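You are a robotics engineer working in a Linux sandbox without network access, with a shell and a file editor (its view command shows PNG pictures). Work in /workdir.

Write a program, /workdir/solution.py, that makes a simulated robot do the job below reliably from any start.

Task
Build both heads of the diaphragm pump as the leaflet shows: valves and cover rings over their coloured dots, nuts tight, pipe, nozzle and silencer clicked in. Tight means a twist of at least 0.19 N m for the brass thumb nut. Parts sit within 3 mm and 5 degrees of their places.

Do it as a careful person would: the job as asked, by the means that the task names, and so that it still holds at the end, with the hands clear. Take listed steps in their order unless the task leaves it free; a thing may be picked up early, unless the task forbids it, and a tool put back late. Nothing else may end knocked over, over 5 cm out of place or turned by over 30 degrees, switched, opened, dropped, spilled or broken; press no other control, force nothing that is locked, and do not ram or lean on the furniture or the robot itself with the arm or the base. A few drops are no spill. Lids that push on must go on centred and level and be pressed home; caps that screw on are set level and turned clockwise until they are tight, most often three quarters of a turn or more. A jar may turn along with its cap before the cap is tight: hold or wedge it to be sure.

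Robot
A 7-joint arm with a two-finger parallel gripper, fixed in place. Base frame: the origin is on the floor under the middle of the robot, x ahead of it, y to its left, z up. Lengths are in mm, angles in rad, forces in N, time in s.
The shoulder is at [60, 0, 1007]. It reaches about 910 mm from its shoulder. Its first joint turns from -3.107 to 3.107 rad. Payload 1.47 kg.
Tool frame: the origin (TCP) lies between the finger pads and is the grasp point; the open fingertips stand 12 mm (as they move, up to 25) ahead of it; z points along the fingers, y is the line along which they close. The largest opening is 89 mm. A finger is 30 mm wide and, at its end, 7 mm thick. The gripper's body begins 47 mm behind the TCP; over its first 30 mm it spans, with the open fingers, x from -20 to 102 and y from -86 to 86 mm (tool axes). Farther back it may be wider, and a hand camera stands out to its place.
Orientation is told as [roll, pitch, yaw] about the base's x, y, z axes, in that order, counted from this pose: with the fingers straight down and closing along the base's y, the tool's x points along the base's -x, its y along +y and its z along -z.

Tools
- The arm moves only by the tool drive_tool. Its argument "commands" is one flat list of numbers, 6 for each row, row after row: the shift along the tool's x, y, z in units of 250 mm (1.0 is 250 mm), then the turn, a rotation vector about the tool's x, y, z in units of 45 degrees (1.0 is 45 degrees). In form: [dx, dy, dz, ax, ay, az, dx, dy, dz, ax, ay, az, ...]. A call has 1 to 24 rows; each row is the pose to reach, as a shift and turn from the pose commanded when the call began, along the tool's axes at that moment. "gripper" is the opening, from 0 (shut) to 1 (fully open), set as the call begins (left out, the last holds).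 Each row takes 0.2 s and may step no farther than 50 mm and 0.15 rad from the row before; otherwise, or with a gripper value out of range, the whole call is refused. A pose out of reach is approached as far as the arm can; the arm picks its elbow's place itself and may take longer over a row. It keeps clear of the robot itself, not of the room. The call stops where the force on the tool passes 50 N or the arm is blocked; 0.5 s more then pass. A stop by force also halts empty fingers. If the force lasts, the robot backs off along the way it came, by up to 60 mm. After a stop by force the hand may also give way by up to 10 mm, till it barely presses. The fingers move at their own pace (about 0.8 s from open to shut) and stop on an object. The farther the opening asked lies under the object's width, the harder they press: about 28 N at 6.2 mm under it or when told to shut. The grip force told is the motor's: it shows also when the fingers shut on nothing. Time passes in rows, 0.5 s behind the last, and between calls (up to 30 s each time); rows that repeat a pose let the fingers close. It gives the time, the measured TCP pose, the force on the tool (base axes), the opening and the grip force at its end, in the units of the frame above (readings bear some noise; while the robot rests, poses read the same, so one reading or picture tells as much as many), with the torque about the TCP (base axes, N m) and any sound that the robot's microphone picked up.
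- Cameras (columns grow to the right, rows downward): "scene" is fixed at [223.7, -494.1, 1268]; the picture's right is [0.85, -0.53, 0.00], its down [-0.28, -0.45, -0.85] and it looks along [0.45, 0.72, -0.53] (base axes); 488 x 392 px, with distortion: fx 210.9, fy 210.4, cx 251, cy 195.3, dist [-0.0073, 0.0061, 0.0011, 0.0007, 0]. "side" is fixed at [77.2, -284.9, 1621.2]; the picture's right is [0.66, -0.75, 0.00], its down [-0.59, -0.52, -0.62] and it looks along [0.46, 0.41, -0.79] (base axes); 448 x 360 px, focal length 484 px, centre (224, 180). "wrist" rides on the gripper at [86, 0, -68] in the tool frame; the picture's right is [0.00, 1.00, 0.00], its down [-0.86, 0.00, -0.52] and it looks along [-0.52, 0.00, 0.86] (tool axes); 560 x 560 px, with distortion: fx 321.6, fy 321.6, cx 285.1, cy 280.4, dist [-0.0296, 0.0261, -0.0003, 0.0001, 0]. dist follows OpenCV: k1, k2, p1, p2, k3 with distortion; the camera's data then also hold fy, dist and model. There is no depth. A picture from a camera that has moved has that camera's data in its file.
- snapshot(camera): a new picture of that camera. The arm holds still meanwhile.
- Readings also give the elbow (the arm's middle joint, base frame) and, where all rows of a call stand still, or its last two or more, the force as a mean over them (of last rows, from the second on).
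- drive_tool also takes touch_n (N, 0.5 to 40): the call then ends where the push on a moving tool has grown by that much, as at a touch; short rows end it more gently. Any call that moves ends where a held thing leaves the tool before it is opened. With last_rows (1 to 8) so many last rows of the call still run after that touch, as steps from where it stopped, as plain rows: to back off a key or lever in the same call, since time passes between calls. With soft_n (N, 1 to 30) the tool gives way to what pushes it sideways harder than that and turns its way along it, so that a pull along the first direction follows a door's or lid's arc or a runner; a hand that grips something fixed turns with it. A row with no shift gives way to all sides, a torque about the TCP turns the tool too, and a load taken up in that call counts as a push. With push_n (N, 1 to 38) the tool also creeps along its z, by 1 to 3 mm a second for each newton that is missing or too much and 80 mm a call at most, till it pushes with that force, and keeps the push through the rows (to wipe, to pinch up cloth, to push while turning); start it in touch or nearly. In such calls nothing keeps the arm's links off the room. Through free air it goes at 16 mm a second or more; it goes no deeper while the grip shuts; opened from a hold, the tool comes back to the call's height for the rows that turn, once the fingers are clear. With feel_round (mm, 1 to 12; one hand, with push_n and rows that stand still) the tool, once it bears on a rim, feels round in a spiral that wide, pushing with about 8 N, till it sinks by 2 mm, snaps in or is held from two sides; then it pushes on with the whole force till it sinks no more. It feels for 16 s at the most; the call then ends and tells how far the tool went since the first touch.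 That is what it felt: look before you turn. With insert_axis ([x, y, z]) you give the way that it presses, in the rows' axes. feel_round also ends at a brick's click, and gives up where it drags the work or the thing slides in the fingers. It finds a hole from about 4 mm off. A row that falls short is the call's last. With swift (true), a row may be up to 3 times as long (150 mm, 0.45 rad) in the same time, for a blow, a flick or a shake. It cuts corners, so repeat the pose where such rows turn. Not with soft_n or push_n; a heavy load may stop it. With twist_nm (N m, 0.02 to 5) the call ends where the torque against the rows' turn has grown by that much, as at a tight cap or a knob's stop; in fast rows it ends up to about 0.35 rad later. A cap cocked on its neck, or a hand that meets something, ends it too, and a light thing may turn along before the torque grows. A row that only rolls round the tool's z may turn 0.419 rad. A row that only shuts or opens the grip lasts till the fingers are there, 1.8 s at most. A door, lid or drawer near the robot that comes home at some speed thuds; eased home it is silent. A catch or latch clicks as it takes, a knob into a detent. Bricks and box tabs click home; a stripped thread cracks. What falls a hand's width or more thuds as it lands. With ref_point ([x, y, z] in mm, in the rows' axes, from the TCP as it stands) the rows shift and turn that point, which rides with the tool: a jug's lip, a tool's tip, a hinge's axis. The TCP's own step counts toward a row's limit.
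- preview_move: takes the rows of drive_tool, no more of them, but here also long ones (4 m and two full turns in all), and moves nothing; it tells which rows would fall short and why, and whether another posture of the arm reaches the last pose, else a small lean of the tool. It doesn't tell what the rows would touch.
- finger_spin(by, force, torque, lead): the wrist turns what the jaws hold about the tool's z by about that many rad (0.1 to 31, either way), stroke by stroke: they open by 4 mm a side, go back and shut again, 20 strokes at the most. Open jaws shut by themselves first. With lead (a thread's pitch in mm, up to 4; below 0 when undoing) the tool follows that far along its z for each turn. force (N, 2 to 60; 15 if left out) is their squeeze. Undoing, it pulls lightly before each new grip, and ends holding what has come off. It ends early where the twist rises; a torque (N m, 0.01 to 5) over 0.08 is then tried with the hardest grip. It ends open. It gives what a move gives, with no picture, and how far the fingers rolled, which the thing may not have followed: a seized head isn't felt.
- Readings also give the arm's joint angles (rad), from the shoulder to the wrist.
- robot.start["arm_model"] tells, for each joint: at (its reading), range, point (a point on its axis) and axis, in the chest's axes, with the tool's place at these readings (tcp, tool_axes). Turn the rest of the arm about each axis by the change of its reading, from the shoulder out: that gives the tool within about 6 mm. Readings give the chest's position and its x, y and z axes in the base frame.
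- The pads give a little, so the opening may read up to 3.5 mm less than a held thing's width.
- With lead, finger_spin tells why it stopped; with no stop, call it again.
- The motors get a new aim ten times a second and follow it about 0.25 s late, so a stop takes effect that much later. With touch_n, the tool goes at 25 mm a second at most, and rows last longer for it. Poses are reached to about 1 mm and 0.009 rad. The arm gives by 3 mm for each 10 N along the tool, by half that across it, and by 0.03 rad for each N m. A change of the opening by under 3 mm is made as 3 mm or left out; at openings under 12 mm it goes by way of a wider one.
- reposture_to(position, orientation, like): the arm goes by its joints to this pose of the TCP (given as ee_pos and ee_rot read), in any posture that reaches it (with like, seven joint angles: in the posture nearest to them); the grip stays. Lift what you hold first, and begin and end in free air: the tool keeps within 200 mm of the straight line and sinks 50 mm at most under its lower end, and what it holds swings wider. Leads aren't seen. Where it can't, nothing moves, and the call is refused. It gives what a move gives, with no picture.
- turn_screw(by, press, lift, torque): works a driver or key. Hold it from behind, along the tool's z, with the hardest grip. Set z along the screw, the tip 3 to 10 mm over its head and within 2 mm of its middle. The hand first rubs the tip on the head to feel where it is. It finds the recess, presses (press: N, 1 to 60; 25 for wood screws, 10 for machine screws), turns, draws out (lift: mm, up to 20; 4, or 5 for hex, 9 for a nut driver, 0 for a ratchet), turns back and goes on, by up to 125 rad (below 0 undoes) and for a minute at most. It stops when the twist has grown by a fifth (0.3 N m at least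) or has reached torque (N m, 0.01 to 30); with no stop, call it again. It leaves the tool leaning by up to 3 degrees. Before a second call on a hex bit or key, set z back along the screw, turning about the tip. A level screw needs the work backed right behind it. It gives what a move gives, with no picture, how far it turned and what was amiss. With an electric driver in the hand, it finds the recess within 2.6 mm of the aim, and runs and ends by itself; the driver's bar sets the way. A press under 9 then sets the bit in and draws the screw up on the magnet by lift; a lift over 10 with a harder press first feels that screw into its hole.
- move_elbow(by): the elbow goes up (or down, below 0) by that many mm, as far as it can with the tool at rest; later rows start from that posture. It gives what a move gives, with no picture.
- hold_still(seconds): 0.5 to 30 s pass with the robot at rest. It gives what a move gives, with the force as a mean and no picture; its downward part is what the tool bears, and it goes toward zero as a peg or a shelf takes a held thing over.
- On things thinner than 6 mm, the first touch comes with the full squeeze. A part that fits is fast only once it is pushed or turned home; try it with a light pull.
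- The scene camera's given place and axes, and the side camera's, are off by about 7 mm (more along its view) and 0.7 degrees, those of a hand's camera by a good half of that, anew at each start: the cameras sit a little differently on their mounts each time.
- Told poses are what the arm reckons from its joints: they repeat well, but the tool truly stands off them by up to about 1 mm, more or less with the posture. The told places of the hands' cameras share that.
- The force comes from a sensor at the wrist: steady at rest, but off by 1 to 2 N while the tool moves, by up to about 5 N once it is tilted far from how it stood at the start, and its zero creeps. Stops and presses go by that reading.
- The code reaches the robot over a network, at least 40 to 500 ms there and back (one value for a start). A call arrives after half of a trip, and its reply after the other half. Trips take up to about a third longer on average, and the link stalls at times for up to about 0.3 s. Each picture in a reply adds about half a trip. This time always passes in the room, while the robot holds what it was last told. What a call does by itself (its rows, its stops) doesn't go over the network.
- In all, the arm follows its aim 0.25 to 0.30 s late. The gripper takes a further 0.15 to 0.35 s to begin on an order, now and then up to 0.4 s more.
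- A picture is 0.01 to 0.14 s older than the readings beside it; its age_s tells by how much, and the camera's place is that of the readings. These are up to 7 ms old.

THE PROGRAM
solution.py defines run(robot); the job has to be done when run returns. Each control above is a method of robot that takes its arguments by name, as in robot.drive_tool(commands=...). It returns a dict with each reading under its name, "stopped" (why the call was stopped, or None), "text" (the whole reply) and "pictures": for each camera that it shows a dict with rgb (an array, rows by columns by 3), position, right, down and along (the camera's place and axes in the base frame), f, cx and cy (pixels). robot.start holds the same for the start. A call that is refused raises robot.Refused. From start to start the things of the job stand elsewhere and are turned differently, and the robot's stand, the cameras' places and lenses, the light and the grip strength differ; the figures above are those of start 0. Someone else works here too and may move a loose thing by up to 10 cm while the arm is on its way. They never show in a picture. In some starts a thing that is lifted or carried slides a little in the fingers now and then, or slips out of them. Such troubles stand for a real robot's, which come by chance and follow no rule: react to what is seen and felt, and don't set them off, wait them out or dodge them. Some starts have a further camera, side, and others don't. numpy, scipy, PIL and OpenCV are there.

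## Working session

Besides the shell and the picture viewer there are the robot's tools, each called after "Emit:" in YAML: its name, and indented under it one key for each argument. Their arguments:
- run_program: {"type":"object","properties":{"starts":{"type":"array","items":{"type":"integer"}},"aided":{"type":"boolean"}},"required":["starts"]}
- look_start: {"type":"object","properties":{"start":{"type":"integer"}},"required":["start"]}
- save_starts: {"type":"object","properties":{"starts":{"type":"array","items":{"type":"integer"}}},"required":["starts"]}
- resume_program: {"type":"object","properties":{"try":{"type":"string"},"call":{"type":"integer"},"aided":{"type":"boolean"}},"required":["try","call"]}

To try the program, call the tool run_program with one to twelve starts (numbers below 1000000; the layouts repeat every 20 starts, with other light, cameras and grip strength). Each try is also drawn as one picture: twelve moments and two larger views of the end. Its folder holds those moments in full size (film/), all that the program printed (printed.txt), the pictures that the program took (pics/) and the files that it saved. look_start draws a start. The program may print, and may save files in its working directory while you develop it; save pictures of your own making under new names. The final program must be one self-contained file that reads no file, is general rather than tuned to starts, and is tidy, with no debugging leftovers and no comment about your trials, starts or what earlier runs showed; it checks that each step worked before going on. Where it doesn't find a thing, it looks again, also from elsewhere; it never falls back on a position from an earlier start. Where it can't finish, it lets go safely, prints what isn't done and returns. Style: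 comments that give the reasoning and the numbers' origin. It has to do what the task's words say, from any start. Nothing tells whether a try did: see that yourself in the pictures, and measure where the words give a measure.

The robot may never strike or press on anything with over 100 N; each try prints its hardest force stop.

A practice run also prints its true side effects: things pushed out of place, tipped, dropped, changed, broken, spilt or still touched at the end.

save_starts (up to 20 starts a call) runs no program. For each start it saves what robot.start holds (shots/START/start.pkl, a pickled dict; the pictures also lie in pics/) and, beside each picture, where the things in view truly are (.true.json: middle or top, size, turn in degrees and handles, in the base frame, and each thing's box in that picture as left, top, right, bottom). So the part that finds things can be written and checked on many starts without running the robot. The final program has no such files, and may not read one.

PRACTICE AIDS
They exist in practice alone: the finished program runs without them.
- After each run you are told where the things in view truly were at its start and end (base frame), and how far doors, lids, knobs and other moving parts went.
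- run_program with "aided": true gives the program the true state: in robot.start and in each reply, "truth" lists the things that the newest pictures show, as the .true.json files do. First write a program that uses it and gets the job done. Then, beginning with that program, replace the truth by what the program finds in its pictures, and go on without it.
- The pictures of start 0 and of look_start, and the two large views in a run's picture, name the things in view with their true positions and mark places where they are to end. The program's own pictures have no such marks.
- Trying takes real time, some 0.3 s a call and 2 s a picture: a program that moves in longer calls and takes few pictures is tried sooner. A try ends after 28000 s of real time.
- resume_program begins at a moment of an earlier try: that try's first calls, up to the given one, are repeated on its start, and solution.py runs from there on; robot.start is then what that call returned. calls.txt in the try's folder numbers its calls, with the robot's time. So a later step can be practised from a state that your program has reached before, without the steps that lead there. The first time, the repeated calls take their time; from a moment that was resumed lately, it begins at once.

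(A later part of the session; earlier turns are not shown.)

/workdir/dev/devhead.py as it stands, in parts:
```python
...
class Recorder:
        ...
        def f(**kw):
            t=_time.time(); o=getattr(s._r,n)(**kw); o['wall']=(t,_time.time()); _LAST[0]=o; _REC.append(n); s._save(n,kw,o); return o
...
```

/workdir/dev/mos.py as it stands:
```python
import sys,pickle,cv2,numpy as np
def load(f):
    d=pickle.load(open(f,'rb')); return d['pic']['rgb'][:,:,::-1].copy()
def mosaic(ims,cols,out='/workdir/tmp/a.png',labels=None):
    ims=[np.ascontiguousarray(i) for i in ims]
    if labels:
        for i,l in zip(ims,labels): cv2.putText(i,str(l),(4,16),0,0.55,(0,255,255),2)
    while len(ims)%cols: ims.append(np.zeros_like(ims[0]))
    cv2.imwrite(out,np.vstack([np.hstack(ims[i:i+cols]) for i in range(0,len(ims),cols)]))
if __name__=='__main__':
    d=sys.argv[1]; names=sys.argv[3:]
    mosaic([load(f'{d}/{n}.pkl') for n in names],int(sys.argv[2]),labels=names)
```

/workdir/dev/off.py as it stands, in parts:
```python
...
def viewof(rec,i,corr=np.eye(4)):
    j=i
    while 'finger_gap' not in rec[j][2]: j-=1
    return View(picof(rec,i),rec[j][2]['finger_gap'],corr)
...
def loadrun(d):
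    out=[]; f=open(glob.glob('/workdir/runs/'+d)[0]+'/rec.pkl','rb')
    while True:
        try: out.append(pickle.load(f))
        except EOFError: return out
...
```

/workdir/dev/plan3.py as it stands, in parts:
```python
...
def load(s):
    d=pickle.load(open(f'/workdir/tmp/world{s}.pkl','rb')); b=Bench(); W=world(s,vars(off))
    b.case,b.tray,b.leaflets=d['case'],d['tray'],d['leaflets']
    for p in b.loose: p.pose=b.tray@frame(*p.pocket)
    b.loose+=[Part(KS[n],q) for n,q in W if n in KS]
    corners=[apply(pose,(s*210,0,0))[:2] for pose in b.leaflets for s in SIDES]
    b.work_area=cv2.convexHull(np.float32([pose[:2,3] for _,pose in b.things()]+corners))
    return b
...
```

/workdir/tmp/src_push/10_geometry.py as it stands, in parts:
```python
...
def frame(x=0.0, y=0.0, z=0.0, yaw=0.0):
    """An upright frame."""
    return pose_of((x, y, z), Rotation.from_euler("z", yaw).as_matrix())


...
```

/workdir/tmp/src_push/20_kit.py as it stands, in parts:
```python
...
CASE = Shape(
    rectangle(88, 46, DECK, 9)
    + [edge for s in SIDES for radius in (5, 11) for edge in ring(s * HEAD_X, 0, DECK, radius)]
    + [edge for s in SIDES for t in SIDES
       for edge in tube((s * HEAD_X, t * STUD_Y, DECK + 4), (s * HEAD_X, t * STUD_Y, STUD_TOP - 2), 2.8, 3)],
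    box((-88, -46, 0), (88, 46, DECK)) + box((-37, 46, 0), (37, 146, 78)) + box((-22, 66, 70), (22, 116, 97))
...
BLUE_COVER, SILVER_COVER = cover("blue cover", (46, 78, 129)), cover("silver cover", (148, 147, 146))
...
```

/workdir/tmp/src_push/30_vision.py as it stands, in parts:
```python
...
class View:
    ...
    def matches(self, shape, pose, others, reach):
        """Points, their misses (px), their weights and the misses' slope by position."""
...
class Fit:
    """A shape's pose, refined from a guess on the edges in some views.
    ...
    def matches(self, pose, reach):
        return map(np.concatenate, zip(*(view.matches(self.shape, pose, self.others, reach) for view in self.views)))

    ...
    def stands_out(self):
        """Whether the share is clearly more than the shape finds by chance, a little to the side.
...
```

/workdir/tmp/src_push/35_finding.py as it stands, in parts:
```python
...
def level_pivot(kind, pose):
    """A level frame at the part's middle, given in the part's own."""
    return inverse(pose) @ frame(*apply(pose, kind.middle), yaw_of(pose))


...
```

```bash
cd /workdir && grep -v "offset\|swing\|candidate\|check\|leaflet" runs/030_start218/log.txt | cut -c1-260 | head -90; ls runs/030_start218
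```

```text
[1]    drive 2 {} [597.7 315.7 890.5] [ 0.4   0.   -0.24] [0.  1.  0.2] 62.0 [ 0.03  1.65 -0.2 ] 
[4]    drive 1 {'gripper': 0.0} [ 594.3  314.  1087.9] [-0.39  0.07  0.09] [0.2 1.  0.2] 0.0 [ 0.03  0.81 -0.17] 
[28] DRAG silver cover [774.78 261.96 772.25] [805.39 188.05 772.25] [165.     0.   -34.38]
[29]    drive 1 {'gripper': 0.0} [ 450.75  417.67 1087.38] [ 0.43 -0.9  -0.43] [-0.4  1.9  0.1] 0.0 [ 0.04  1.99 -0.01] 
[37]    drive 7 {'touch_n': 6.0} [774.96 261.67 782.59] [ 0.19 -0.29  0.34] [-0.6  1.5 -0.5] 0.0 [0.04 0.98 0.09] 
[38]    drive 16 {'touch_n': 4.5} [775.76 261.77 771.79] [ 0.99 -0.19  4.54] [-0.9  1.3  0.3] 0.0 [0.04 0.96 0.08] stopped in row 15: TOUCH
[39]    drive 22 {'touch_n': 15} [794.66 212.67 770.19] [-1.51  0.17 -0.6 ] [-0.5  1.4 -0.6] 0.0 [0.05 0.84 0.05] 
[40]    drive 12 {'touch_n': 15} [805.96 187.67 769.49] [-0.41 -0.19 -0.8 ] [-0.4  1.7 -0.8] 0.0 [0.04 0.72 0.06] 
[41]    drive 4 {} [805.06 187.97 784.99] [-1.31  0.11 -0.3 ] [-0.4  1.7 -0.5] 0.0 [0.04 0.75 0.06] 
[42]    drive 6 {} [795.06 184.87 891.69] [-1.33 -0.48 -0.66] [-0.5  1.8 -0.7] 0.0 [0.04 0.85 0.13] 
[43]    drive 1 {'gripper': 1.0} [795.16 184.57 891.69] [-1.23 -0.78 -0.66] [-0.6  1.6 -0.5] 88.8 [0.04 0.85 0.13] 
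[51]    drive 2 {'touch_n': 6.0} [741.36 258.27 888.39] [-0.21  0.74  0.3 ] [-0.1  0.9  1. ] 88.8 [-0.04  0.82 -2.14] 
[54]    drive 1 {'gripper': 1.0} [741.26 258.17 888.39] [-0.31  0.64  0.3 ] [-0.1  1.1  1.2] 88.8 [-0.04  0.82 -2.14] 
[57]    drive 2 {'touch_n': 6.0} [678.95 224.93 888.67] [ 0.17 -0.22  0.58] [0.  0.6 0.3] 88.8 [-0.02  0.83 -0.68] 
[60]    drive 1 {'gripper': 1.0} [678.95 224.83 888.47] [ 0.17 -0.32  0.38] [-0.1  0.6  0.4] 88.8 [-0.02  0.83 -0.68] 
[65]    drive 2 {'touch_n': 6.0} [702.72 141.91 888.68] [-0.23 -0.21  0.59] [-0.4  0.8 -0.5] 88.8 [0.04 0.83 0.68] 
[68]    drive 1 {'gripper': 1.0} [702.72 141.91 888.58] [-0.23 -0.21  0.49] [-0.5  0.7 -0.4] 88.8 [0.04 0.83 0.68] 
[72]    drive 2 {'touch_n': 6.0} [715.95 221.1  904.52] [0.01 0.38 0.29] [0.2 1.3 1.7] 88.8 [-0.04  0.82  1.78] 
[75]    drive 1 {'gripper': 1.0} [715.95 221.   904.32] [0.01 0.28 0.09] [0.3 1.2 1.5] 88.8 [-0.04  0.82  1.78] 
[80]    drive 2 {'touch_n': 6.0} [773.81 148.82 888.56] [0.5  0.33 0.47] [-0.5  1.3 -0.3] 88.8 [0.04 0.79 2.13] 
[82]    located silver cover [(array([808.89, 241.44, 757.34]), 104, 0.13, 1072), (array([808.6 , 239.52, 759.26]), 78, 0.15, 1494)]
[82] EXAMINED silver cover [809.38 218.13 720.21] [808.89 241.44 755.22] 104.13 0.134 1072 5 False
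[82] TROUBLE the silver cover did not stay where it was put
[86]    drive 1 {'gripper': 0.0} [ 667.52  126.49 1088.  ] [0.25 0.07 0.19] [-0.4  1.   0. ] 0.0 [-0.04  0.82  2.21] 
[110]    case? [636.47 276.33] -46.34 0.89 [-1.53 -0.2   4.73]
[110] map [('thumb ', [646.0, 486.0]), ('thumb ', [409.0, 347.0]), ('thumb ', [386.0, 570.0]), ('thumb ', [294.0, 487.0])] 1161.9 54.314
[110]    likely silver cover [(0.94, [780.0, 289.0, 720.0]), (0.47, [780.0, 288.0, 720.0]), (0.3, [809.0, 218.0, 720.0]), (0.06, [744.0, 258.0, 720.0]), (0.04, [810.0, 336.0, 720.0])]
[111]    drive 1 {'gripper': 1.0} [ 354.92  436.98 1087.85] [ 0.05 -0.18  0.04] [-0.7  2.  -0.2] 88.8 [-0.01  2.15 -0.  ] 
[118]    drive 2 {'touch_n': 6.0} [711.43 322.87 887.42] [-0.19  0.32 -0.67] [-0.1  1.4  0.6] 88.8 [-0.03  0.85 -2.14] 
[121]    drive 1 {'gripper': 1.0} [711.33 322.77 888.32] [-0.29  0.22  0.23] [0.  1.3 0.6] 88.8 [-0.03  0.84 -2.14] 
[124]    drive 2 {'touch_n': 6.0} [653.65 285.27 888.27] [-0.06  0.52  0.18] [-0.2  1.5  0.1] 88.8 [-0.02  0.83 -0.68] 
[127]    drive 1 {'gripper': 1.0} [653.65 285.17 888.17] [-0.06  0.42  0.08] [0.  1.5 0.4] 88.8 [-0.02  0.83 -0.68] 
[132]    drive 2 {'touch_n': 6.0} [686.14 204.06 888.25] [0.08 0.03 0.16] [-0.2  1.2 -0.5] 88.8 [0.04 0.81 0.68] 
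[135]    drive 1 {'gripper': 1.0} [686.04 204.06 888.25] [-0.02  0.03  0.16] [-0.5  1.1 -0.5] 88.8 [0.04 0.81 0.68] 
[139]    drive 2 {'touch_n': 6.0} [691.05 283.95 904.3 ] [-0.09  0.05  0.07] [0.3 1.6 1.3] 88.8 [-0.02  0.83  1.78] 
[142]    drive 1 {'gripper': 1.0} [691.05 283.85 904.1 ] [-0.09 -0.05 -0.13] [0.3 1.7 1.3] 88.8 [-0.02  0.83  1.78] 
[147]    drive 2 {'touch_n': 6.0} [753.66 216.44 887.8 ] [-0.39 -0.23 -0.29] [-0.3  1.3 -0.4] 88.8 [-0.01  0.84  2.12] 
[149]    located silver cover [(array([778.78, 288.62, 734.71]), 0, 0.85, 1673), (array([778.68, 288.7 , 734.28]), 180, 0.77, 1178)]
[149] EXAMINED silver cover [780.13 288.57 720.21] [778.78 288.62 734.21] 0.0 0.849 1673 5 True
[149] DRAG silver cover [776.77 258.06 772.25] [803.56 193.39 772.25] [165.     0.   -34.38]
[150]    drive 1 {'gripper': 0.0} [753.56 216.54 887.6 ] [-0.49 -0.13 -0.49] [-0.3  1.2 -0.7] 0.0 [-0.01  0.84  2.12] 
[155]    drive 7 {'touch_n': 6.0} [777.06 257.74 782.51] [ 0.28 -0.32  0.27] [-0.8  1.7 -0.8] 0.0 [0.03 0.97 0.08] 
[156]    drive 16 {'touch_n': 4.5} [777.16 257.64 771.91] [ 0.38 -0.42  4.67] [-1.1  1.8  0.1] 0.0 [0.04 0.96 0.07] stopped in row 15: TOUCH
[157]    drive 22 {'touch_n': 15} [797.06 209.14 769.51] [-0.42  0.56 -1.26] [-0.6  2.  -1.1] 0.0 [0.04 0.82 0.05] 
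[158]    drive 8 {'touch_n': 15} [803.56 193.84 769.61] [-0.39  0.87 -0.8 ] [-0.4  2.  -0.9] 0.0 [0.04 0.75 0.05] 
[159]    drive 4 {} [803.96 192.94 785.41] [ 0.01 -0.03  0.  ] [-0.5  1.8 -1.1] 0.0 [0.03 0.76 0.07] 
[160]    drive 6 {} [796.66 190.94 891.61] [-0.38 -0.24 -0.7 ] [-0.7  1.9 -0.9] 0.0 [0.02 0.82 0.14] 
[161]    drive 1 {'gripper': 1.0} [796.66 191.14 891.61] [-0.38 -0.04 -0.7 ] [-0.6  1.9 -1. ] 88.8 [0.02 0.82 0.14] 
[169]    drive 2 {'touch_n': 6.0} [739.06 263.44 888.41] [-0.08 -0.42  0.32] [-0.3  1.3  0.4] 88.8 [-0.03  0.81 -2.14] 
[172]    drive 1 {'gripper': 1.0} [739.06 263.54 888.61] [-0.08 -0.32  0.52] [-0.2  1.3  0.2] 88.8 [-0.03  0.81 -2.14] 
[175]    drive 2 {'touch_n': 6.0} [676.46 231.24 888.12] [-0.21  0.38  0.03] [ 0.1  0.8 -0.2] 88.8 [-0.01  0.83 -0.68] 
[178]    drive 1 {'gripper': 1.0} [676.56 231.24 888.12] [-0.11  0.38  0.03] [ 0.1  0.8 -0.3] 88.8 [-0.01  0.83 -0.68] 
[183]    drive 2 {'touch_n': 6.0} [701.57 148.04 887.69] [-0.07  0.17 -0.4 ] [-0.3  0.8 -0.9] 88.8 [0.04 0.81 0.69] 
[186]    drive 1 {'gripper': 1.0} [701.47 148.04 887.59] [-0.17  0.17 -0.5 ] [-0.2  0.9 -0.9] 88.8 [0.04 0.81 0.69] 
[190]    drive 2 {'touch_n': 6.0} [713.58 226.74 904.67] [-0.29 -0.    0.44] [0.4 1.2 1. ] 88.8 [-0.02  0.83  1.79] 
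[193]    drive 1 {'gripper': 1.0} [713.58 226.74 904.57] [-0.29 -0.    0.34] [0.4 1.3 1.1] 88.8 [-0.02  0.83  1.79] 
[198]    drive 2 {'touch_n': 6.0} [772.07 155.05 888.26] [0.12 0.21 0.17] [-0.6  1.1 -0.6] 88.8 [-0.01  0.81  2.12] 
[200]    located silver cover [(array([787.6 , 251.11, 780.87]), 89, 0.17, 1206), (array([787.34, 251.17, 780.86]), 91, 0.14, 1264)]
[200] EXAMINED silver cover [805.56 224.4  720.21] [787.6  251.11 780.87] 89.158 0.174 1206 5 False
[200] TROUBLE the silver cover did not stay where it was put
[204]    drive 1 {'gripper': 0.0} [ 666.47  132.35 1087.78] [ 0.41  0.26 -0.03] [-0.4  0.9 -0.4] 0.0 [-0.09  0.81  2.2 ] 
[228]    case? [636.47 276.33] -46.34 0.901 [-1.23  0.52  4.94]
[228] map [('thumb ', [646.0, 486.0]), ('thumb ', [409.0, 347.0]), ('thumb ', [386.0, 570.0]), ('thumb ', [294.0, 487.0])] 1396.2 139.684
[228]    likely silver cover [(0.87, [781.0, 284.0, 720.0]), (0.41, [780.0, 282.0, 720.0]), (0.3, [806.0, 224.0, 720.0]), (0.07, [744.0, 258.0, 720.0]), (0.05, [675.0, 237.0, 810.0])]
[229]    drive 1 {'gripper': 1.0} [ 530.48  367.76 1088.22] [-0.21  0.01  0.41] [-0.9  1.5 -0.3] 88.8 [0.71 1.89 0.01] 
[236]    drive 2 {'touch_n': 6.0} [711.78 318.05 888.52] [-0.53  0.05  0.43] [-0.3  0.9  0.2] 88.8 [ 0.02  0.86 -2.11] 
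[239]    drive 1 {'gripper': 1.0} [711.78 317.95 888.22] [-0.53 -0.05  0.13] [-0.2  1.1  0.3] 88.8 [ 0.02  0.86 -2.11] 
[242]    drive 2 {'touch_n': 6.0} [655.18 280.97 888.3 ] [-0.25 -0.16  0.21] [-0.1  0.6  0.1] 88.8 [-0.01  0.84 -0.68] 
[245]    drive 1 {'gripper': 1.0} [655.18 280.97 888.2 ] [-0.25 -0.16  0.11] [0.  0.8 0.1] 88.8 [-0.01  0.84 -0.68] 
[250]    drive 2 {'touch_n': 6.0} [687.17 200.06 888.32] [-0.15 -0.02  0.23] [-0.5  0.6 -0.5] 88.8 [0.04 0.82 0.68] 
[253]    drive 1 {'gripper': 1.0} [687.17 199.96 888.12] [-0.15 -0.12  0.03] [-0.3  0.5 -0.9] 88.8 [0.04 0.82 0.68] 
[257]    drive 2 {'touch_n': 6.0} [693.57 279.76 904.21] [ 0.71 -0.27 -0.02] [0.6 1.  1.3] 88.8 [-0.04  0.82  1.78] 
[260]    drive 1 {'gripper': 1.0} [693.57 279.66 904.11] [ 0.71 -0.37 -0.12] [0.3 1.  1.3] 88.8 [-0.04  0.82  1.78] 
[265]    drive 2 {'touch_n': 6.0} [754.06 212.16 888.02] [-0.02  0.3  -0.07] [-0.4  1.  -0.6] 88.8 [-0.01  0.84  2.12] 
[267]    located silver cover [(array([779.82, 283.49, 734.67]), 0, 0.86, 1734), (array([779.73, 283.58, 734.17]), 180, 0.8, 1229)]
[267] EXAMINED silver cover [780.61 283.59 720.21] [779.82 283.49 734.21] 0.0 0.864 1734 5 True
[267]    aside plan 0 9.75 6.822 56 [array([ 61., -34.,   7.]), array([ 45., -34.,   7.])]
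[267] ASIDE silver cover [779.82 283.49] [680. 100.] [0. 0.]
[268]    drive 1 {'gripper': 0.7640449438202247} [754.16 212.16 888.12] [0.08 0.3  0.03] [-0.3  1.1 -0.4] 68.0 [-0.01  0.84  2.12] 
[269]    drive 2 {} [753.86 211.96 891.22] [-0.22  0.1  -0.05] [-0.2  1.2 -0.4] 68.0 [-0.01  0.84  2.12] 
[271]    drive 2 {} [759.56 225.56 892.62] [0.18 0.01 0.02] [-0.5  0.9 -0.6] 68.0 [0.02 0.81 2.13] 
[273]    drive 2 {} [764.56 239.06 893.72] [ 0.25 -0.05 -0.06] [-0.4  1.4 -0.6] 68.0 [0.05 0.82 2.13] 
[275]    drive 2 {} [769.26 252.76 894.92] [0.1  0.13 0.13] [-0.6  1.5 -0.8] 68.0 [0.01 0.82 2.11] 
[277]    drive 7 {'touch_n': 6.0} [789.36 295.66 790.82] [-0.08  0.23 -0.1 ] [-0.6  1.7 -0.5] 68.0 [0.05 0.8  1.96] 
[279] seen silver cover [-0.11  0.16  0.    0.    0.    0.13] 0.309 365 grip [ 1.57 -0.6   0.12] 68
[280]    drive 1 {'gripper': 0.7640449438202247} [789.26 295.56 790.82] [-0.18  0.13 -0.1 ] [-0.6  1.9 -0.4] 68.0 [0.05 0.8  1.96] 
[281]    drive 2 {'touch_n': 8} [789.26 295.56 790.82] [-0.18  0.13 -0.1 ] [-0.5  1.9 -0.5] 68.0 [0.05 0.8  1.96] 
[281] TROUBLE the silver cover is no longer where it was seen
[283]    drive 6 {} [785.16 294.06 896.32] [-0.1   0.33 -0.  ] [-0.7  2.  -0.6] 68.0 [0.02 0.82 2.05] 
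[287]    drive 1 {'gripper': 0.0} [ 635.25  233.26 1087.7 ] [ 0.33  0.12 -0.11] [-0.2  0.9 -0.1] 0.0 [-0.07  0.81  2.45] 
calls.txt
film
film.png
log.txt
o0082_examined0.jpg
o0082_examined1.jpg
o0083_trouble.jpg
o0149_examined0.jpg
o0149_examined1.jpg
o0200_examined0.jpg
o0200_examined1.jpg
o0201_trouble.jpg
o0267_examined0.jpg
o0267_examined1.jpg
o0279_unseen.jpg
o0282_trouble.jpg
o0350_examined0.jpg
o0350_examined1.jpg
o0362_unseen.jpg
o0365_trouble.jpg
o0433_examined0.jpg
o0433_examined1.jpg
o0445_unseen.jpg
o0448_trouble.jpg
o0516_examined0.jpg
o0516_examined1.jpg
o0528_unseen.jpg
o0531_trouble.jpg
o0599_examined0.jpg
o0599_examined1.jpg
o0609_unseen.jpg
o0612_trouble.jpg
pics
printed.txt
rec.pkl
solution.py
```

View /workdir/runs/030_start218/o0279_unseen.jpg

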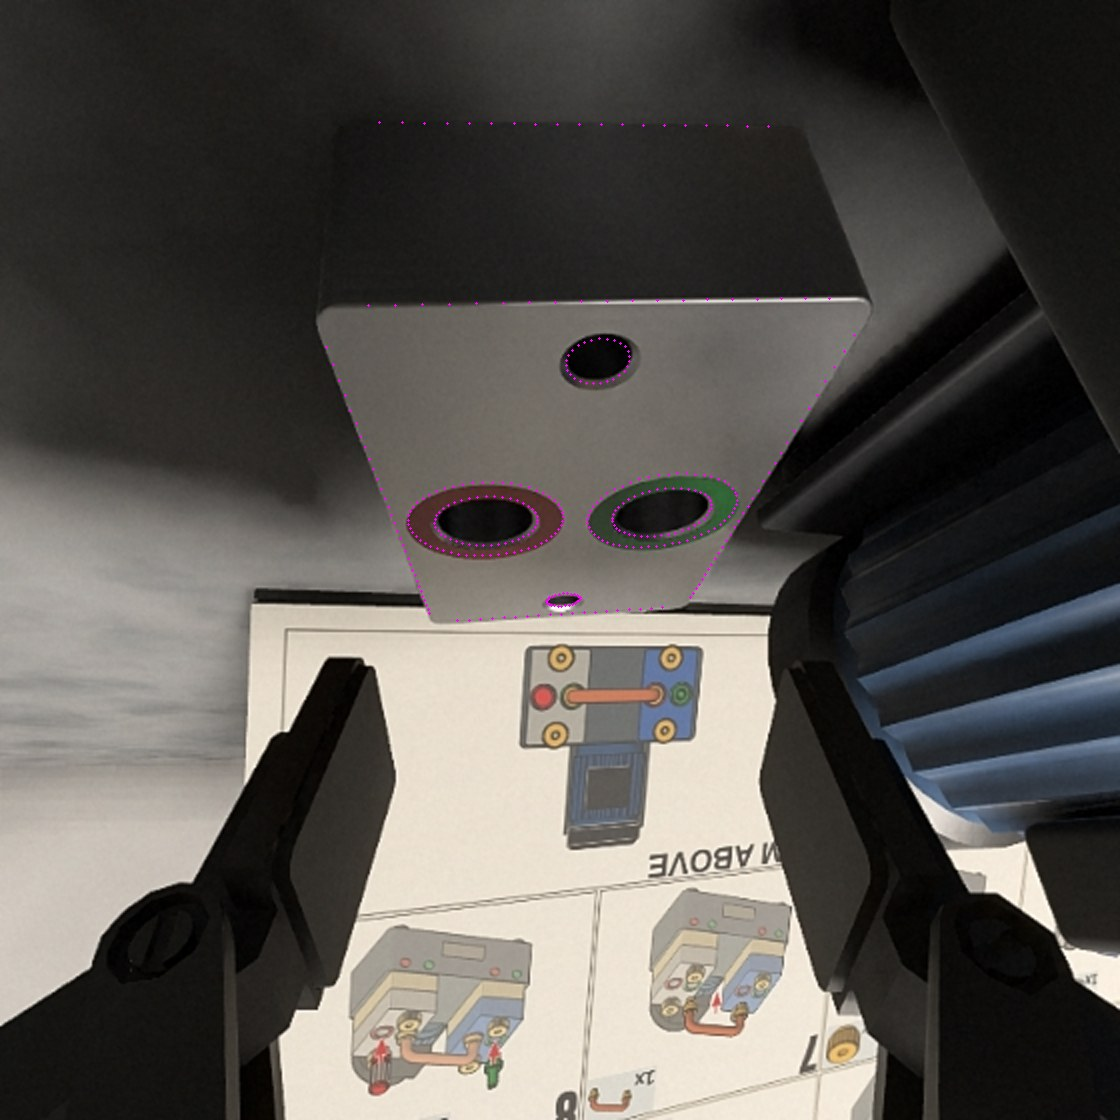

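```bash
cd /workdir && cat src/30_vision.py; cat runs/029_start218/printed.txt | cut -c1-200; grep "seen silver" runs/030_start218/log.txt
```

```text
# ---------------------------------------------------------------------------
# Fitting shapes to pictures
# ---------------------------------------------------------------------------

# The wrist camera's usual place and axes in the tool frame, from comparing
# told camera poses with told tool poses.
MOUNT = pose_of((86.55, 0.0, -67.5), np.array(
    [[0, 1, 0], [-0.85568, 0, -0.5175], [-0.5175, 0, 0.85568]]).T)


class View:
    """A wrist picture, with the tool's pose and the hand's opening at that moment."""

    def __init__(self, picture, gap, correction, mount=MOUNT):
        self.rgb = picture["rgb"].astype(np.float32)
        # The square root evens out edges in shadow and edges in light.
        self.tones = 20 * np.sqrt(self.rgb + 8)
        axes = np.column_stack([picture["right"], picture["down"], picture["along"]])
        self.told = pose_of(picture["position"], Rotation.from_matrix(axes).as_matrix())
        self.tool = self.told @ inverse(mount)
        self.camera = self.told @ correction
        self.gap = gap
        self.focal = np.array([picture["f"], picture.get("fy", picture["f"])])
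        self.centre = np.array([picture["cx"], picture["cy"]]) - 0.5
        self.lens = np.array(picture.get("dist", np.zeros(5)), float)

    @property
    def eye(self):
        return self.camera[:3, 3]

    def project(self, points):
        local = (points - self.eye) @ self.camera[:3, :3]
        depth = np.maximum(local[..., 2], 1e-3)
        x, y = np.clip(local[..., 0] / depth, -2, 2), np.clip(local[..., 1] / depth, -2, 2)
        k1, k2, p1, p2, k3 = self.lens
        r2 = x * x + y * y
        radial = 1 + r2 * (k1 + r2 * (k2 + r2 * k3))
        return self.centre + self.focal * np.stack(
            [x * radial + 2 * p1 * x * y + p2 * (r2 + 2 * x * x),
             y * radial + 2 * p2 * x * y + p1 * (r2 + 2 * y * y)], axis=-1)

    def on_plane(self, pixels, z):
        """Where the rays through these pixels meet the level plane at z."""
        normal = (np.array(pixels, float).reshape(-1, 1, 2) - self.centre) / self.focal
        flat = cv2.undistortPoints(normal, np.eye(3), self.lens).reshape(-1, 2)
        rays = np.c_[flat, np.ones(len(flat))] @ self.camera[:3, :3].T
        return self.eye + rays * ((z - self.eye[2]) / np.minimum(rays[:, 2], -1e-3))[:, None]

    def shows(self, points, others=()):
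        """Whether points are in the frame and hidden neither by the hand nor by others."""
        pixels = self.project(points)
        seen = np.all((pixels > 5) & (pixels < np.array(self.rgb.shape[1::-1]) - 6), axis=1)
        for shape, pose in [(hand_shape(round(self.gap)), self.tool), *others]:
            back = inverse(pose)
            seen &= ~shape.hides(apply(back, points), apply(back, self.eye), 0.8)
        return seen

    def edges_of(self, shape, pose, others=()):
        """The shape's visible edge points, their pixels and the edges' normals in the picture."""
        eye = apply(inverse(pose), self.eye)
        local = shape.outline(eye)
        points = apply(pose, local)
        seen = ~shape.hides(local, eye, -0.4) & self.shows(points, others)
        points, tangents = points[seen], shape.tangents[seen] @ pose[:3, :3].T
        pixels = self.project(points)
        along = unit(self.project(points + 0.2 * tangents) - pixels)
        return points, pixels, along[:, ::-1] * [1, -1]

    def find_edges(self, pixels, normals, reach):
        """Along each normal: the offset (px) and the strength of the likeliest edge."""
        steps = np.arange(-reach - 1.5, reach + 1.51, 0.5)
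        spots = pixels[:, None] + steps[:, None] * normals[:, None]
        along = (normals[:, ::-1] * [1, -1])[:, None]
        profile = sum(sample(self.tones, spots + side * along) for side in (-1, 0, 1)) / 3
        slope = np.sqrt(np.mean((profile[:, 2:] - profile[:, :-2]) ** 2, axis=2))
        middle, steps = slope[:, 1:-1], steps[2:-2]
        is_peak = (middle >= slope[:, :-2]) & (middle > slope[:, 2:])
        merit = is_peak * np.sqrt(middle) * np.exp(-0.5 * (steps / (0.8 * reach)) ** 2)
        rows, best = np.arange(len(pixels)), merit.argmax(axis=1)
        before, peak, after = (slope[rows, best + i] for i in range(3))
        fine = 0.25 * (before - after) / np.minimum(before - 2 * peak + after, -1e-6)
        return steps[best] + np.clip(fine, -0.5, 0.5), np.where(merit[rows, best] > 0, peak, 0)

    def matches(self, shape, pose, others, reach):
        """Points, their misses (px), their weights and the misses' slope by position."""
        points, pixels, normals = self.edges_of(shape, pose, others)
        if len(points) == 0:
            return points, np.zeros(0), np.zeros(0), points
        miss, strength = self.find_edges(pixels, normals, reach)
        slope = np.column_stack([np.sum((self.project(points + 0.01 * axis) - pixels) * normals, axis=1)
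                                 for axis in np.eye(3)]) / 0.01
        # The cameras' grain makes slopes of up to about 3.
        return points, miss, np.clip((strength - 3) / 5, 0, 1), slope


def sample(image, pixels, method=cv2.INTER_CUBIC):
    pixels = pixels.astype(np.float32)
    return cv2.remap(image, pixels[..., 0], pixels[..., 1], method, borderMode=cv2.BORDER_REPLICATE)


def motion_slope(points, slope, pivot):
    """The misses' slope by a shift and turn along the axes of the frame pivot."""
    axes = pivot[:3, :3]
    return np.c_[slope @ axes, np.cross(points - pivot[:3, 3], slope) @ axes]


def solve_robustly(slopes, misses, weights, scale, stiffness, pull):
    """The step that best explains the misses; those beyond scale (px) fade out (Cauchy)."""
    step = np.zeros(slopes.shape[1])
    for round_ in range(6):
        fade = weights / (1 + ((misses - slopes @ step) / (scale * (3 if round_ == 0 else 1))) ** 2)
        normal = slopes.T @ (slopes * fade[:, None]) + np.diag(stiffness)
        step = np.linalg.solve(normal, slopes.T @ (fade * misses) - stiffness * pull)
    return step


class Fit:
    """A shape's pose, refined from a guess on the edges in some views.

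    spread is how far the guess may be off (three shifts, three turns) along
    the axes of pivot, a frame given in the shape's own. share is the part of
    the visible edge that lies on an edge of the pictures in the end.
    """

    def __init__(self, views, shape, guess, spread, others=(), pivot=np.eye(4), reaches=(5, 3, 2, 1.5)):
        self.views, self.shape, self.others = views, shape, others
        stiffness = 1 / np.maximum(spread, 1e-5) ** 2
        self.pose, self.step = guess, np.zeros(6)
        for reach in reaches:
            points, miss, weight, slope = self.matches(self.pose, reach)
            self.step += solve_robustly(motion_slope(points, slope, self.pose @ pivot), miss, weight,
                                        max(0.5, reach / 3), stiffness, self.step)
            self.pose = guess @ pivot @ twist(self.step) @ inverse(pivot)
        self.share, self.count = self.share_and_count(self.pose)

    def matches(self, pose, reach):
        return map(np.concatenate, zip(*(view.matches(self.shape, pose, self.others, reach) for view in self.views)))

    def share_and_count(self, pose):
        _, miss, weight, _ = self.matches(pose, 2)
        return np.sum(weight * (np.abs(miss) < 0.9)) / max(len(miss), 12), len(miss)

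    def stands_out(self):
        """Whether the share is clearly more than the shape finds by chance, a little to the side.

        Chance gives about 0.1 on the bare bench, 0.3 among things and 0.5 on a speckled floor.
        """
        beside = [self.share_and_count(frame(x, y) @ self.pose)[0] for x, y in product((-5, 5), repeat=2)]
        return self.share > np.mean(beside) + 0.27


def adjust_jointly(views, shape, pose, correction, height_spread):
    """The camera's correction and the pump's pose that suit all the views at once, and the share of edges found.

    The views keep the cameras so found.
    """
    # Expected errors: the mount 4 mm (more along its view) and 0.4 degrees;
    # the crankcase stands level; each told pose is good to 0.15 mm.
    spread = np.r_[4, 4, 10, np.full(3, 0.008), 20, 20, height_spread, 0.002, 0.002, 0.2, np.full(3 * len(views), 0.15)]
    total = np.zeros(len(spread))
    for reach in (9, 7, 5, 4, 3, 2, 2, 1.5):
        slopes, misses, weights = [], [], []
        for i, view in enumerate(views):
            view.camera = frame(*total[12 + 3 * i:15 + 3 * i]) @ view.told @ correction @ twist(total[:6])
            points, miss, weight, slope = view.matches(shape, pose @ twist(total[6:12]), (), reach)
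            block = np.zeros((len(miss), len(spread)))
            block[:, :6] = -motion_slope(points, slope, view.camera)
            block[:, 6:12] = motion_slope(points, slope, pose @ twist(total[6:12]))
            block[:, 12 + 3 * i:15 + 3 * i] = -slope
            slopes.append(block), misses.append(miss), weights.append(weight)
        miss, weight = np.concatenate(misses), np.concatenate(weights)
        total += solve_robustly(np.vstack(slopes), miss, weight, max(0.5, reach / 3), spread ** -2, total)
    share = np.mean(weight * (np.abs(miss) < 0.9))
    return correction @ twist(total[:6]), pose @ twist(total[6:12]), share


def calibrate(views, shape, pose, correction, height_spread):
    """The best joint adjustment from poses round the guess; from 10 mm off, one may lock onto the wrong edges."""
    def adjusted(start):
        return adjust_jointly(views, shape, start, correction, height_spread)

    starts = [pose @ frame(x, y) for x, y in product((0, -9, 9), repeat=2)]
    return adjusted(max(starts, key=lambda start: adjusted(start)[2]))
silver before [('silver head cover', None, None)]
 touched [ 0.13 -0.48  0.78] [-0.5 -0.3  0.7]
 pressed [ 0.53 -0.48  0.68] [-0.7 -0.2  2.9]
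  moved [ 8.93 -8.18  0.58] [-1.9  1.6  3.7] None
  moved [ 18.23 -17.28   0.78] [-1.8  1.5  4. ] None
  moved [ 27.13 -26.28   0.68] [-1.8  1.5  3.9] None
  moved [ 36.33 -35.58   0.68] [-1.4  1.6  4.2] None
silver after [('silver head cover', None, None)]
nut before [('brass thumb nut', None, None), ('brass thumb nut', None, None), ('brass thumb nut', None, None), ('brass thumb nut', None, None)]
 touched [0.27 0.44 1.01] [ 0.1 -0.4  0.1]
 pressed [0.57 0.14 0.91] [-0.3  0.5  2.3]
  moved [  0.47 -10.16   0.81] [-0.3  1.2  2.2] None
  moved [ -0.03 -19.66   0.81] [-0.6  1.1  3. ] None
  moved [  0.17 -29.76   0.91] [-0.4  0.8  2.5] None
  moved [  0.37 -39.86   0.71] [-0.2  1.2  2.8] None
nut after [('brass thumb nut', None, None), ('brass thumb nut', None, None), ('brass thumb nut', None, None), ('brass thumb nut', None, None)]
nut before [('brass thumb nut', None, None), ('brass thumb nut', None, None), ('brass thumb nut', None, None), ('brass thumb nut', None, None)]
 touched [0.01 0.3  1.41] [-0.2 -0.1  0.5]
 pressed [0.01 0.4  1.41] [-0.1 -0.1  2.5]
  moved [8.81 0.   1.21] [-1.3  0.   3.6] None
  moved [18.81 -0.6   1.31] [-1.7 -0.5  3.8] None
  moved [28.31 -0.2   1.21] [-1.7  0.   3.3] None
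  moved [38.41  0.1   1.11] [-1.7 -0.2  3.3] None
nut after [('brass thumb nut', None, None), ('brass thumb nut', None, None), ('brass thumb nut', None, None), ('brass thumb nut', None, None)]
[279] seen silver cover [-0.11  0.16  0.    0.    0.    0.13] 0.309 365 grip [ 1.57 -0.6   0.12] 68
[362] seen silver cover [-0.17  0.48  0.    0.   -0.    0.14] 0.23 365 grip [ 1.57 -0.6   0.12] 68
[445] seen silver cover [-0.14  0.43  0.    0.    0.   -0.13] 0.25 365 grip [ 1.57 -0.6   0.12] 68
[528] seen silver cover [-0.05  0.21  0.    0.    0.    0.1 ] 0.318 365 grip [ 1.57 -0.6   0.12] 68
[609] seen silver cover [ 0.08  0.33  0.    0.    0.   -0.04] 0.293 365 grip [ 1.57 -0.6   0.12] 62
```

```bash
cd /workdir && cat > dev/tmp1.py <<'EOF'
import sys; sys.path.insert(0,'/workdir/dev')
from off import *
rec=loadrun('030_start218'); st=pickle.load(open('/workdir/tmp/state_028_start218_563.pkl','rb'))
for i in (279,362,445,528,609):
    v=viewof(rec,i,st['correction'])
    best=max((Fit([v],SILVER_COVER.shape,frame(779.8,283.5,720.2,np.radians(y)),[4,4,0,0,0,0.05],[(CASE,st['case'])],level_pivot(SILVER_COVER,frame()),(12,7,4,2,1.5)) for y in (-29,151)),key=lambda f:f.share)
    out=[]
    for mm,reach in ((0,2),(0.25,2),(0.3,2),(0.3,3),(0.4,3)):
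        def sh(pose):
            _,miss,w,sl=best.matches(pose,reach); return np.sum(w*(abs(miss)<np.maximum(0.9,mm*np.linalg.norm(sl,axis=1))))/len(miss)
        out.append((round(sh(best.pose),2),round(np.mean([sh(frame(x,y)@best.pose) for x,y in product((-5,5),repeat=2)]),2)))
    _,miss,w,sl=best.matches(best.pose,2)
    print(i,best.pose[:3,3],np.array(out).tolist(),'px/mm',np.percentile(np.linalg.norm(sl,axis=1),[10,50,90]),'w',w.mean().round(2))
EOF
python3 dev/tmp1.py; cat tmp/g0.txt
```

```text
279 [779.81 283.68 720.2 ] [[0.3100000023841858, 0.15000000596046448], [0.33000001311302185, 0.1599999964237213], [0.3799999952316284, 0.1599999964237213], [0.36000001430511475, 0.15000000596046448], [0.5400000214576721, 0.18000000715255737]] px/mm [2.41 3.21 5.08] w 0.99
362 [779.9  284.07 720.2 ] [[0.23999999463558197, 0.14000000059604645], [0.27000001072883606, 0.14000000059604645], [0.30000001192092896, 0.15000000596046448], [0.27000001072883606, 0.14000000059604645], [0.4000000059604645, 0.18000000715255737]] px/mm [2.4  3.19 5.05] w 0.99
445 [780.02 283.94 720.2 ] [[0.25999999046325684, 0.14000000059604645], [0.2800000011920929, 0.14000000059604645], [0.2800000011920929, 0.15000000596046448], [0.25999999046325684, 0.12999999523162842], [0.4000000059604645, 0.17000000178813934]] px/mm [2.4  3.2  5.07] w 0.98
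528 [779.93 283.69 720.2 ] [[0.3199999928474426, 0.15000000596046448], [0.3400000035762787, 0.1599999964237213], [0.4000000059604645, 0.1599999964237213], [0.38999998569488525, 0.15000000596046448], [0.550000011920929, 0.18000000715255737]] px/mm [2.41 3.21 5.09] w 0.99
609 [779.81 283.78 720.2 ] [[0.28999999165534973, 0.15000000596046448], [0.30000001192092896, 0.15000000596046448], [0.3199999928474426, 0.1599999964237213], [0.3100000023841858, 0.15000000596046448], [0.44999998807907104, 0.18000000715255737]] px/mm [2.4  3.2  5.05] w 0.98
Trouble: the red valve is no longer where it was seen. Looking again.
Trouble: the part slipped out of the fingers. Looking again.
13 ['nozzle', 'silencer', 'pipe', 'thumb nut'] []
```

```bash
cd /workdir && cat > dev/tmp1.py <<'EOF'
import sys; sys.path.insert(0,'/workdir/dev')
from off import *
rec=loadrun('030_start218'); st=pickle.load(open('/workdir/tmp/state_028_start218_563.pkl','rb'))
for i in (279,362,445,528,609):
    v=viewof(rec,i,st['correction'])
    for spread in ([4,4,0,0,0,0.05],[4,4,0.3,0,0,0.05],[4,4,1,0,0,0.05],[4,4,1,.01,.01,0.05]):
        best=max((Fit([v],SILVER_COVER.shape,frame(779.8,283.5,720.2,np.radians(y)),spread,[(CASE,st['case'])],level_pivot(SILVER_COVER,frame()),(12,7,4,2,1.5)) for y in (-29,151)),key=lambda f:f.share)
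        print(i,best.pose[:3,3],best.step*D,round(float(best.share),2),best.stands_out())
EOF
python3 dev/tmp1.py; grep -h "\] seen " runs/02[6-8]_*/log.txt | awk '{for(i=1;i<=NF;i++) if($i=="grip"){print $(i-2), $3, $4, $(i+1),$(i+2),$(i+3),$(i+4)}}' | sort -n | head -50
```

```text
279 [779.81 283.68 720.2 ] [-0.08  0.16  0.    0.    0.   -0.  ] 0.31 False
279 [779.54 283.08 721.01] [ 0.02  0.5   0.81 -0.    0.   -0.08] 0.81 True
279 [779.52 283.03 721.06] [ 0.02  0.54  0.86 -0.    0.   -0.07] 0.81 True
279 [779.67 283.11 721.08] [-0.02  0.46  0.87 -0.25  0.22 -0.13] 0.85 True
362 [779.9  284.07 720.2 ] [ 0.18 -0.55  0.   -0.   -0.    0.04] 0.24 False
362 [779.55 283.27 721.3 ] [-0.11 -0.32  1.1   0.   -0.   -0.07] 0.83 True
362 [779.52 283.22 721.36] [-0.11 -0.38  1.16  0.   -0.   -0.07] 0.83 True
362 [779.65 283.29 721.37] [ 0.08  0.31  1.17 -0.22  0.22 -0.15] 0.85 True
445 [780.02 283.94 720.2 ] [ 0.02 -0.49  0.   -0.   -0.   -0.24] 0.26 False
445 [779.68 283.25 721.28] [ 0.02 -0.27  1.08  0.   -0.   -0.  ] 0.8 True
445 [779.66 283.2  721.33] [ 0.02 -0.32  1.13  0.   -0.    0.01] 0.81 True
445 [779.81 283.29 721.35] [ 0.06 -0.25  1.15  0.29 -0.2  -0.07] 0.86 True
528 [779.93 283.69 720.2 ] [-0.03 -0.23  0.   -0.   -0.   -0.09] 0.32 False
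528 [779.74 283.16 720.98] [ 0.11 -0.33  0.78  0.   -0.   -0.02] 0.82 True
528 [779.72 283.13 721.01] [-0.11  0.37  0.81 -0.    0.   -0.05] 0.83 True
528 [779.88 283.22 721.03] [ 0.15 -0.28  0.83  0.29 -0.22 -0.14] 0.85 True
609 [779.81 283.78 720.2 ] [-0.13  0.25  0.    0.    0.   -0.13] 0.29 False
609 [779.61 283.17 721.11] [ 0.    0.38  0.91 -0.    0.   -0.09] 0.8 True
609 [779.59 283.12 721.16] [ 0.    0.44  0.96 -0.    0.   -0.12] 0.8 True
609 [779.73 283.25 721.17] [-0.02  0.33  0.97 -0.32  0.16 -0.12] 0.85 True
0.0 diaphragm [0. [1.57 0. 0. ]
0.0 red valve [1.57 0. 0. ]
0.001 red valve [1.57 0. 0. ]
0.005 valve block [1.57 0. 0. ]
0.007 green valve [1.57 0. 0. ]
0.009 red valve [1.57 0. 0. ]
0.018 green valve [1.57 0. 0. ]
0.024 valve block [1.57 0. 0. ]
0.033 valve block [1.57 0. 0. ]
0.048 red valve [1.57 0. 0. ]
0.085 valve block [1.57 0. 0. ]
0.088 valve block [1.57 0. 0. ]
0.09 valve block [1.57 0. 0. ]
0.108 silver cover [-1.57 0.6 0. ]
0.113 valve block [1.57 0. 0. ]
0.385 green valve [ 1.57 0.75 -0.
0.468 green valve [1.57 0. 0. ]
0.472 green valve [1.57 0. 0. ]
0.479 thumb nut [1.57 0. 0. ]
0.543 thumb nut [1.57 0. 0. ]
0.551 thumb nut [-1.57 0.04 3.14] 37
0.558 green valve [1.57 0. 0. ]
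0.564 green valve [1.57 0. 0. ]
0.588 green valve [1.57 0.3 0. ]
0.604 green valve [1.57 0. 0. ]
0.604 pipe [ [0. 0. 0.] 24
0.616 pipe [ [0. 0. 0.] 24
0.617 green valve [1.57 0. 0. ]
0.617 thumb nut [ 1.57 -0.45 0.
0.619 pipe [ [0. 0. 0.] 24
0.631 thumb nut [1.57 0. 0. ]
0.632 thumb nut [-1.57 -1.06 -3.14] 37
0.635 pipe [ [0. 0. 0.] 24
0.641 nozzle [-0.12 [1.57 0.9 0. ]
0.644 red valve [1.57 0. 0. ]
0.644 thumb nut [ 1.57 -0.3 0.
0.649 thumb nut [1.57 0.3 0. ]
0.658 thumb nut [1.57 0. 0. ]
0.66 pipe [ [0. 0. 0.] 24
0.662 thumb nut [-1.57 0.34 -3.14] 37
0.665 thumb nut [1.57 0. 0. ]
0.666 thumb nut [1.57 0. 0. ]
0.668 pipe [ [0. 0. 0.] 24
0.671 thumb nut [1.57 0. 0. ]
0.678 pipe [ [0. 0. 0.] 24
0.685 pipe [ [0. 0. 0.] 24
0.687 thumb nut [1.57 0. 0. ]
0.693 thumb nut [1.57 0. 0. ]
0.694 green valve [1.57 0.3 0. ]
0.696 pipe [ [0. 0. 0.] 24
```

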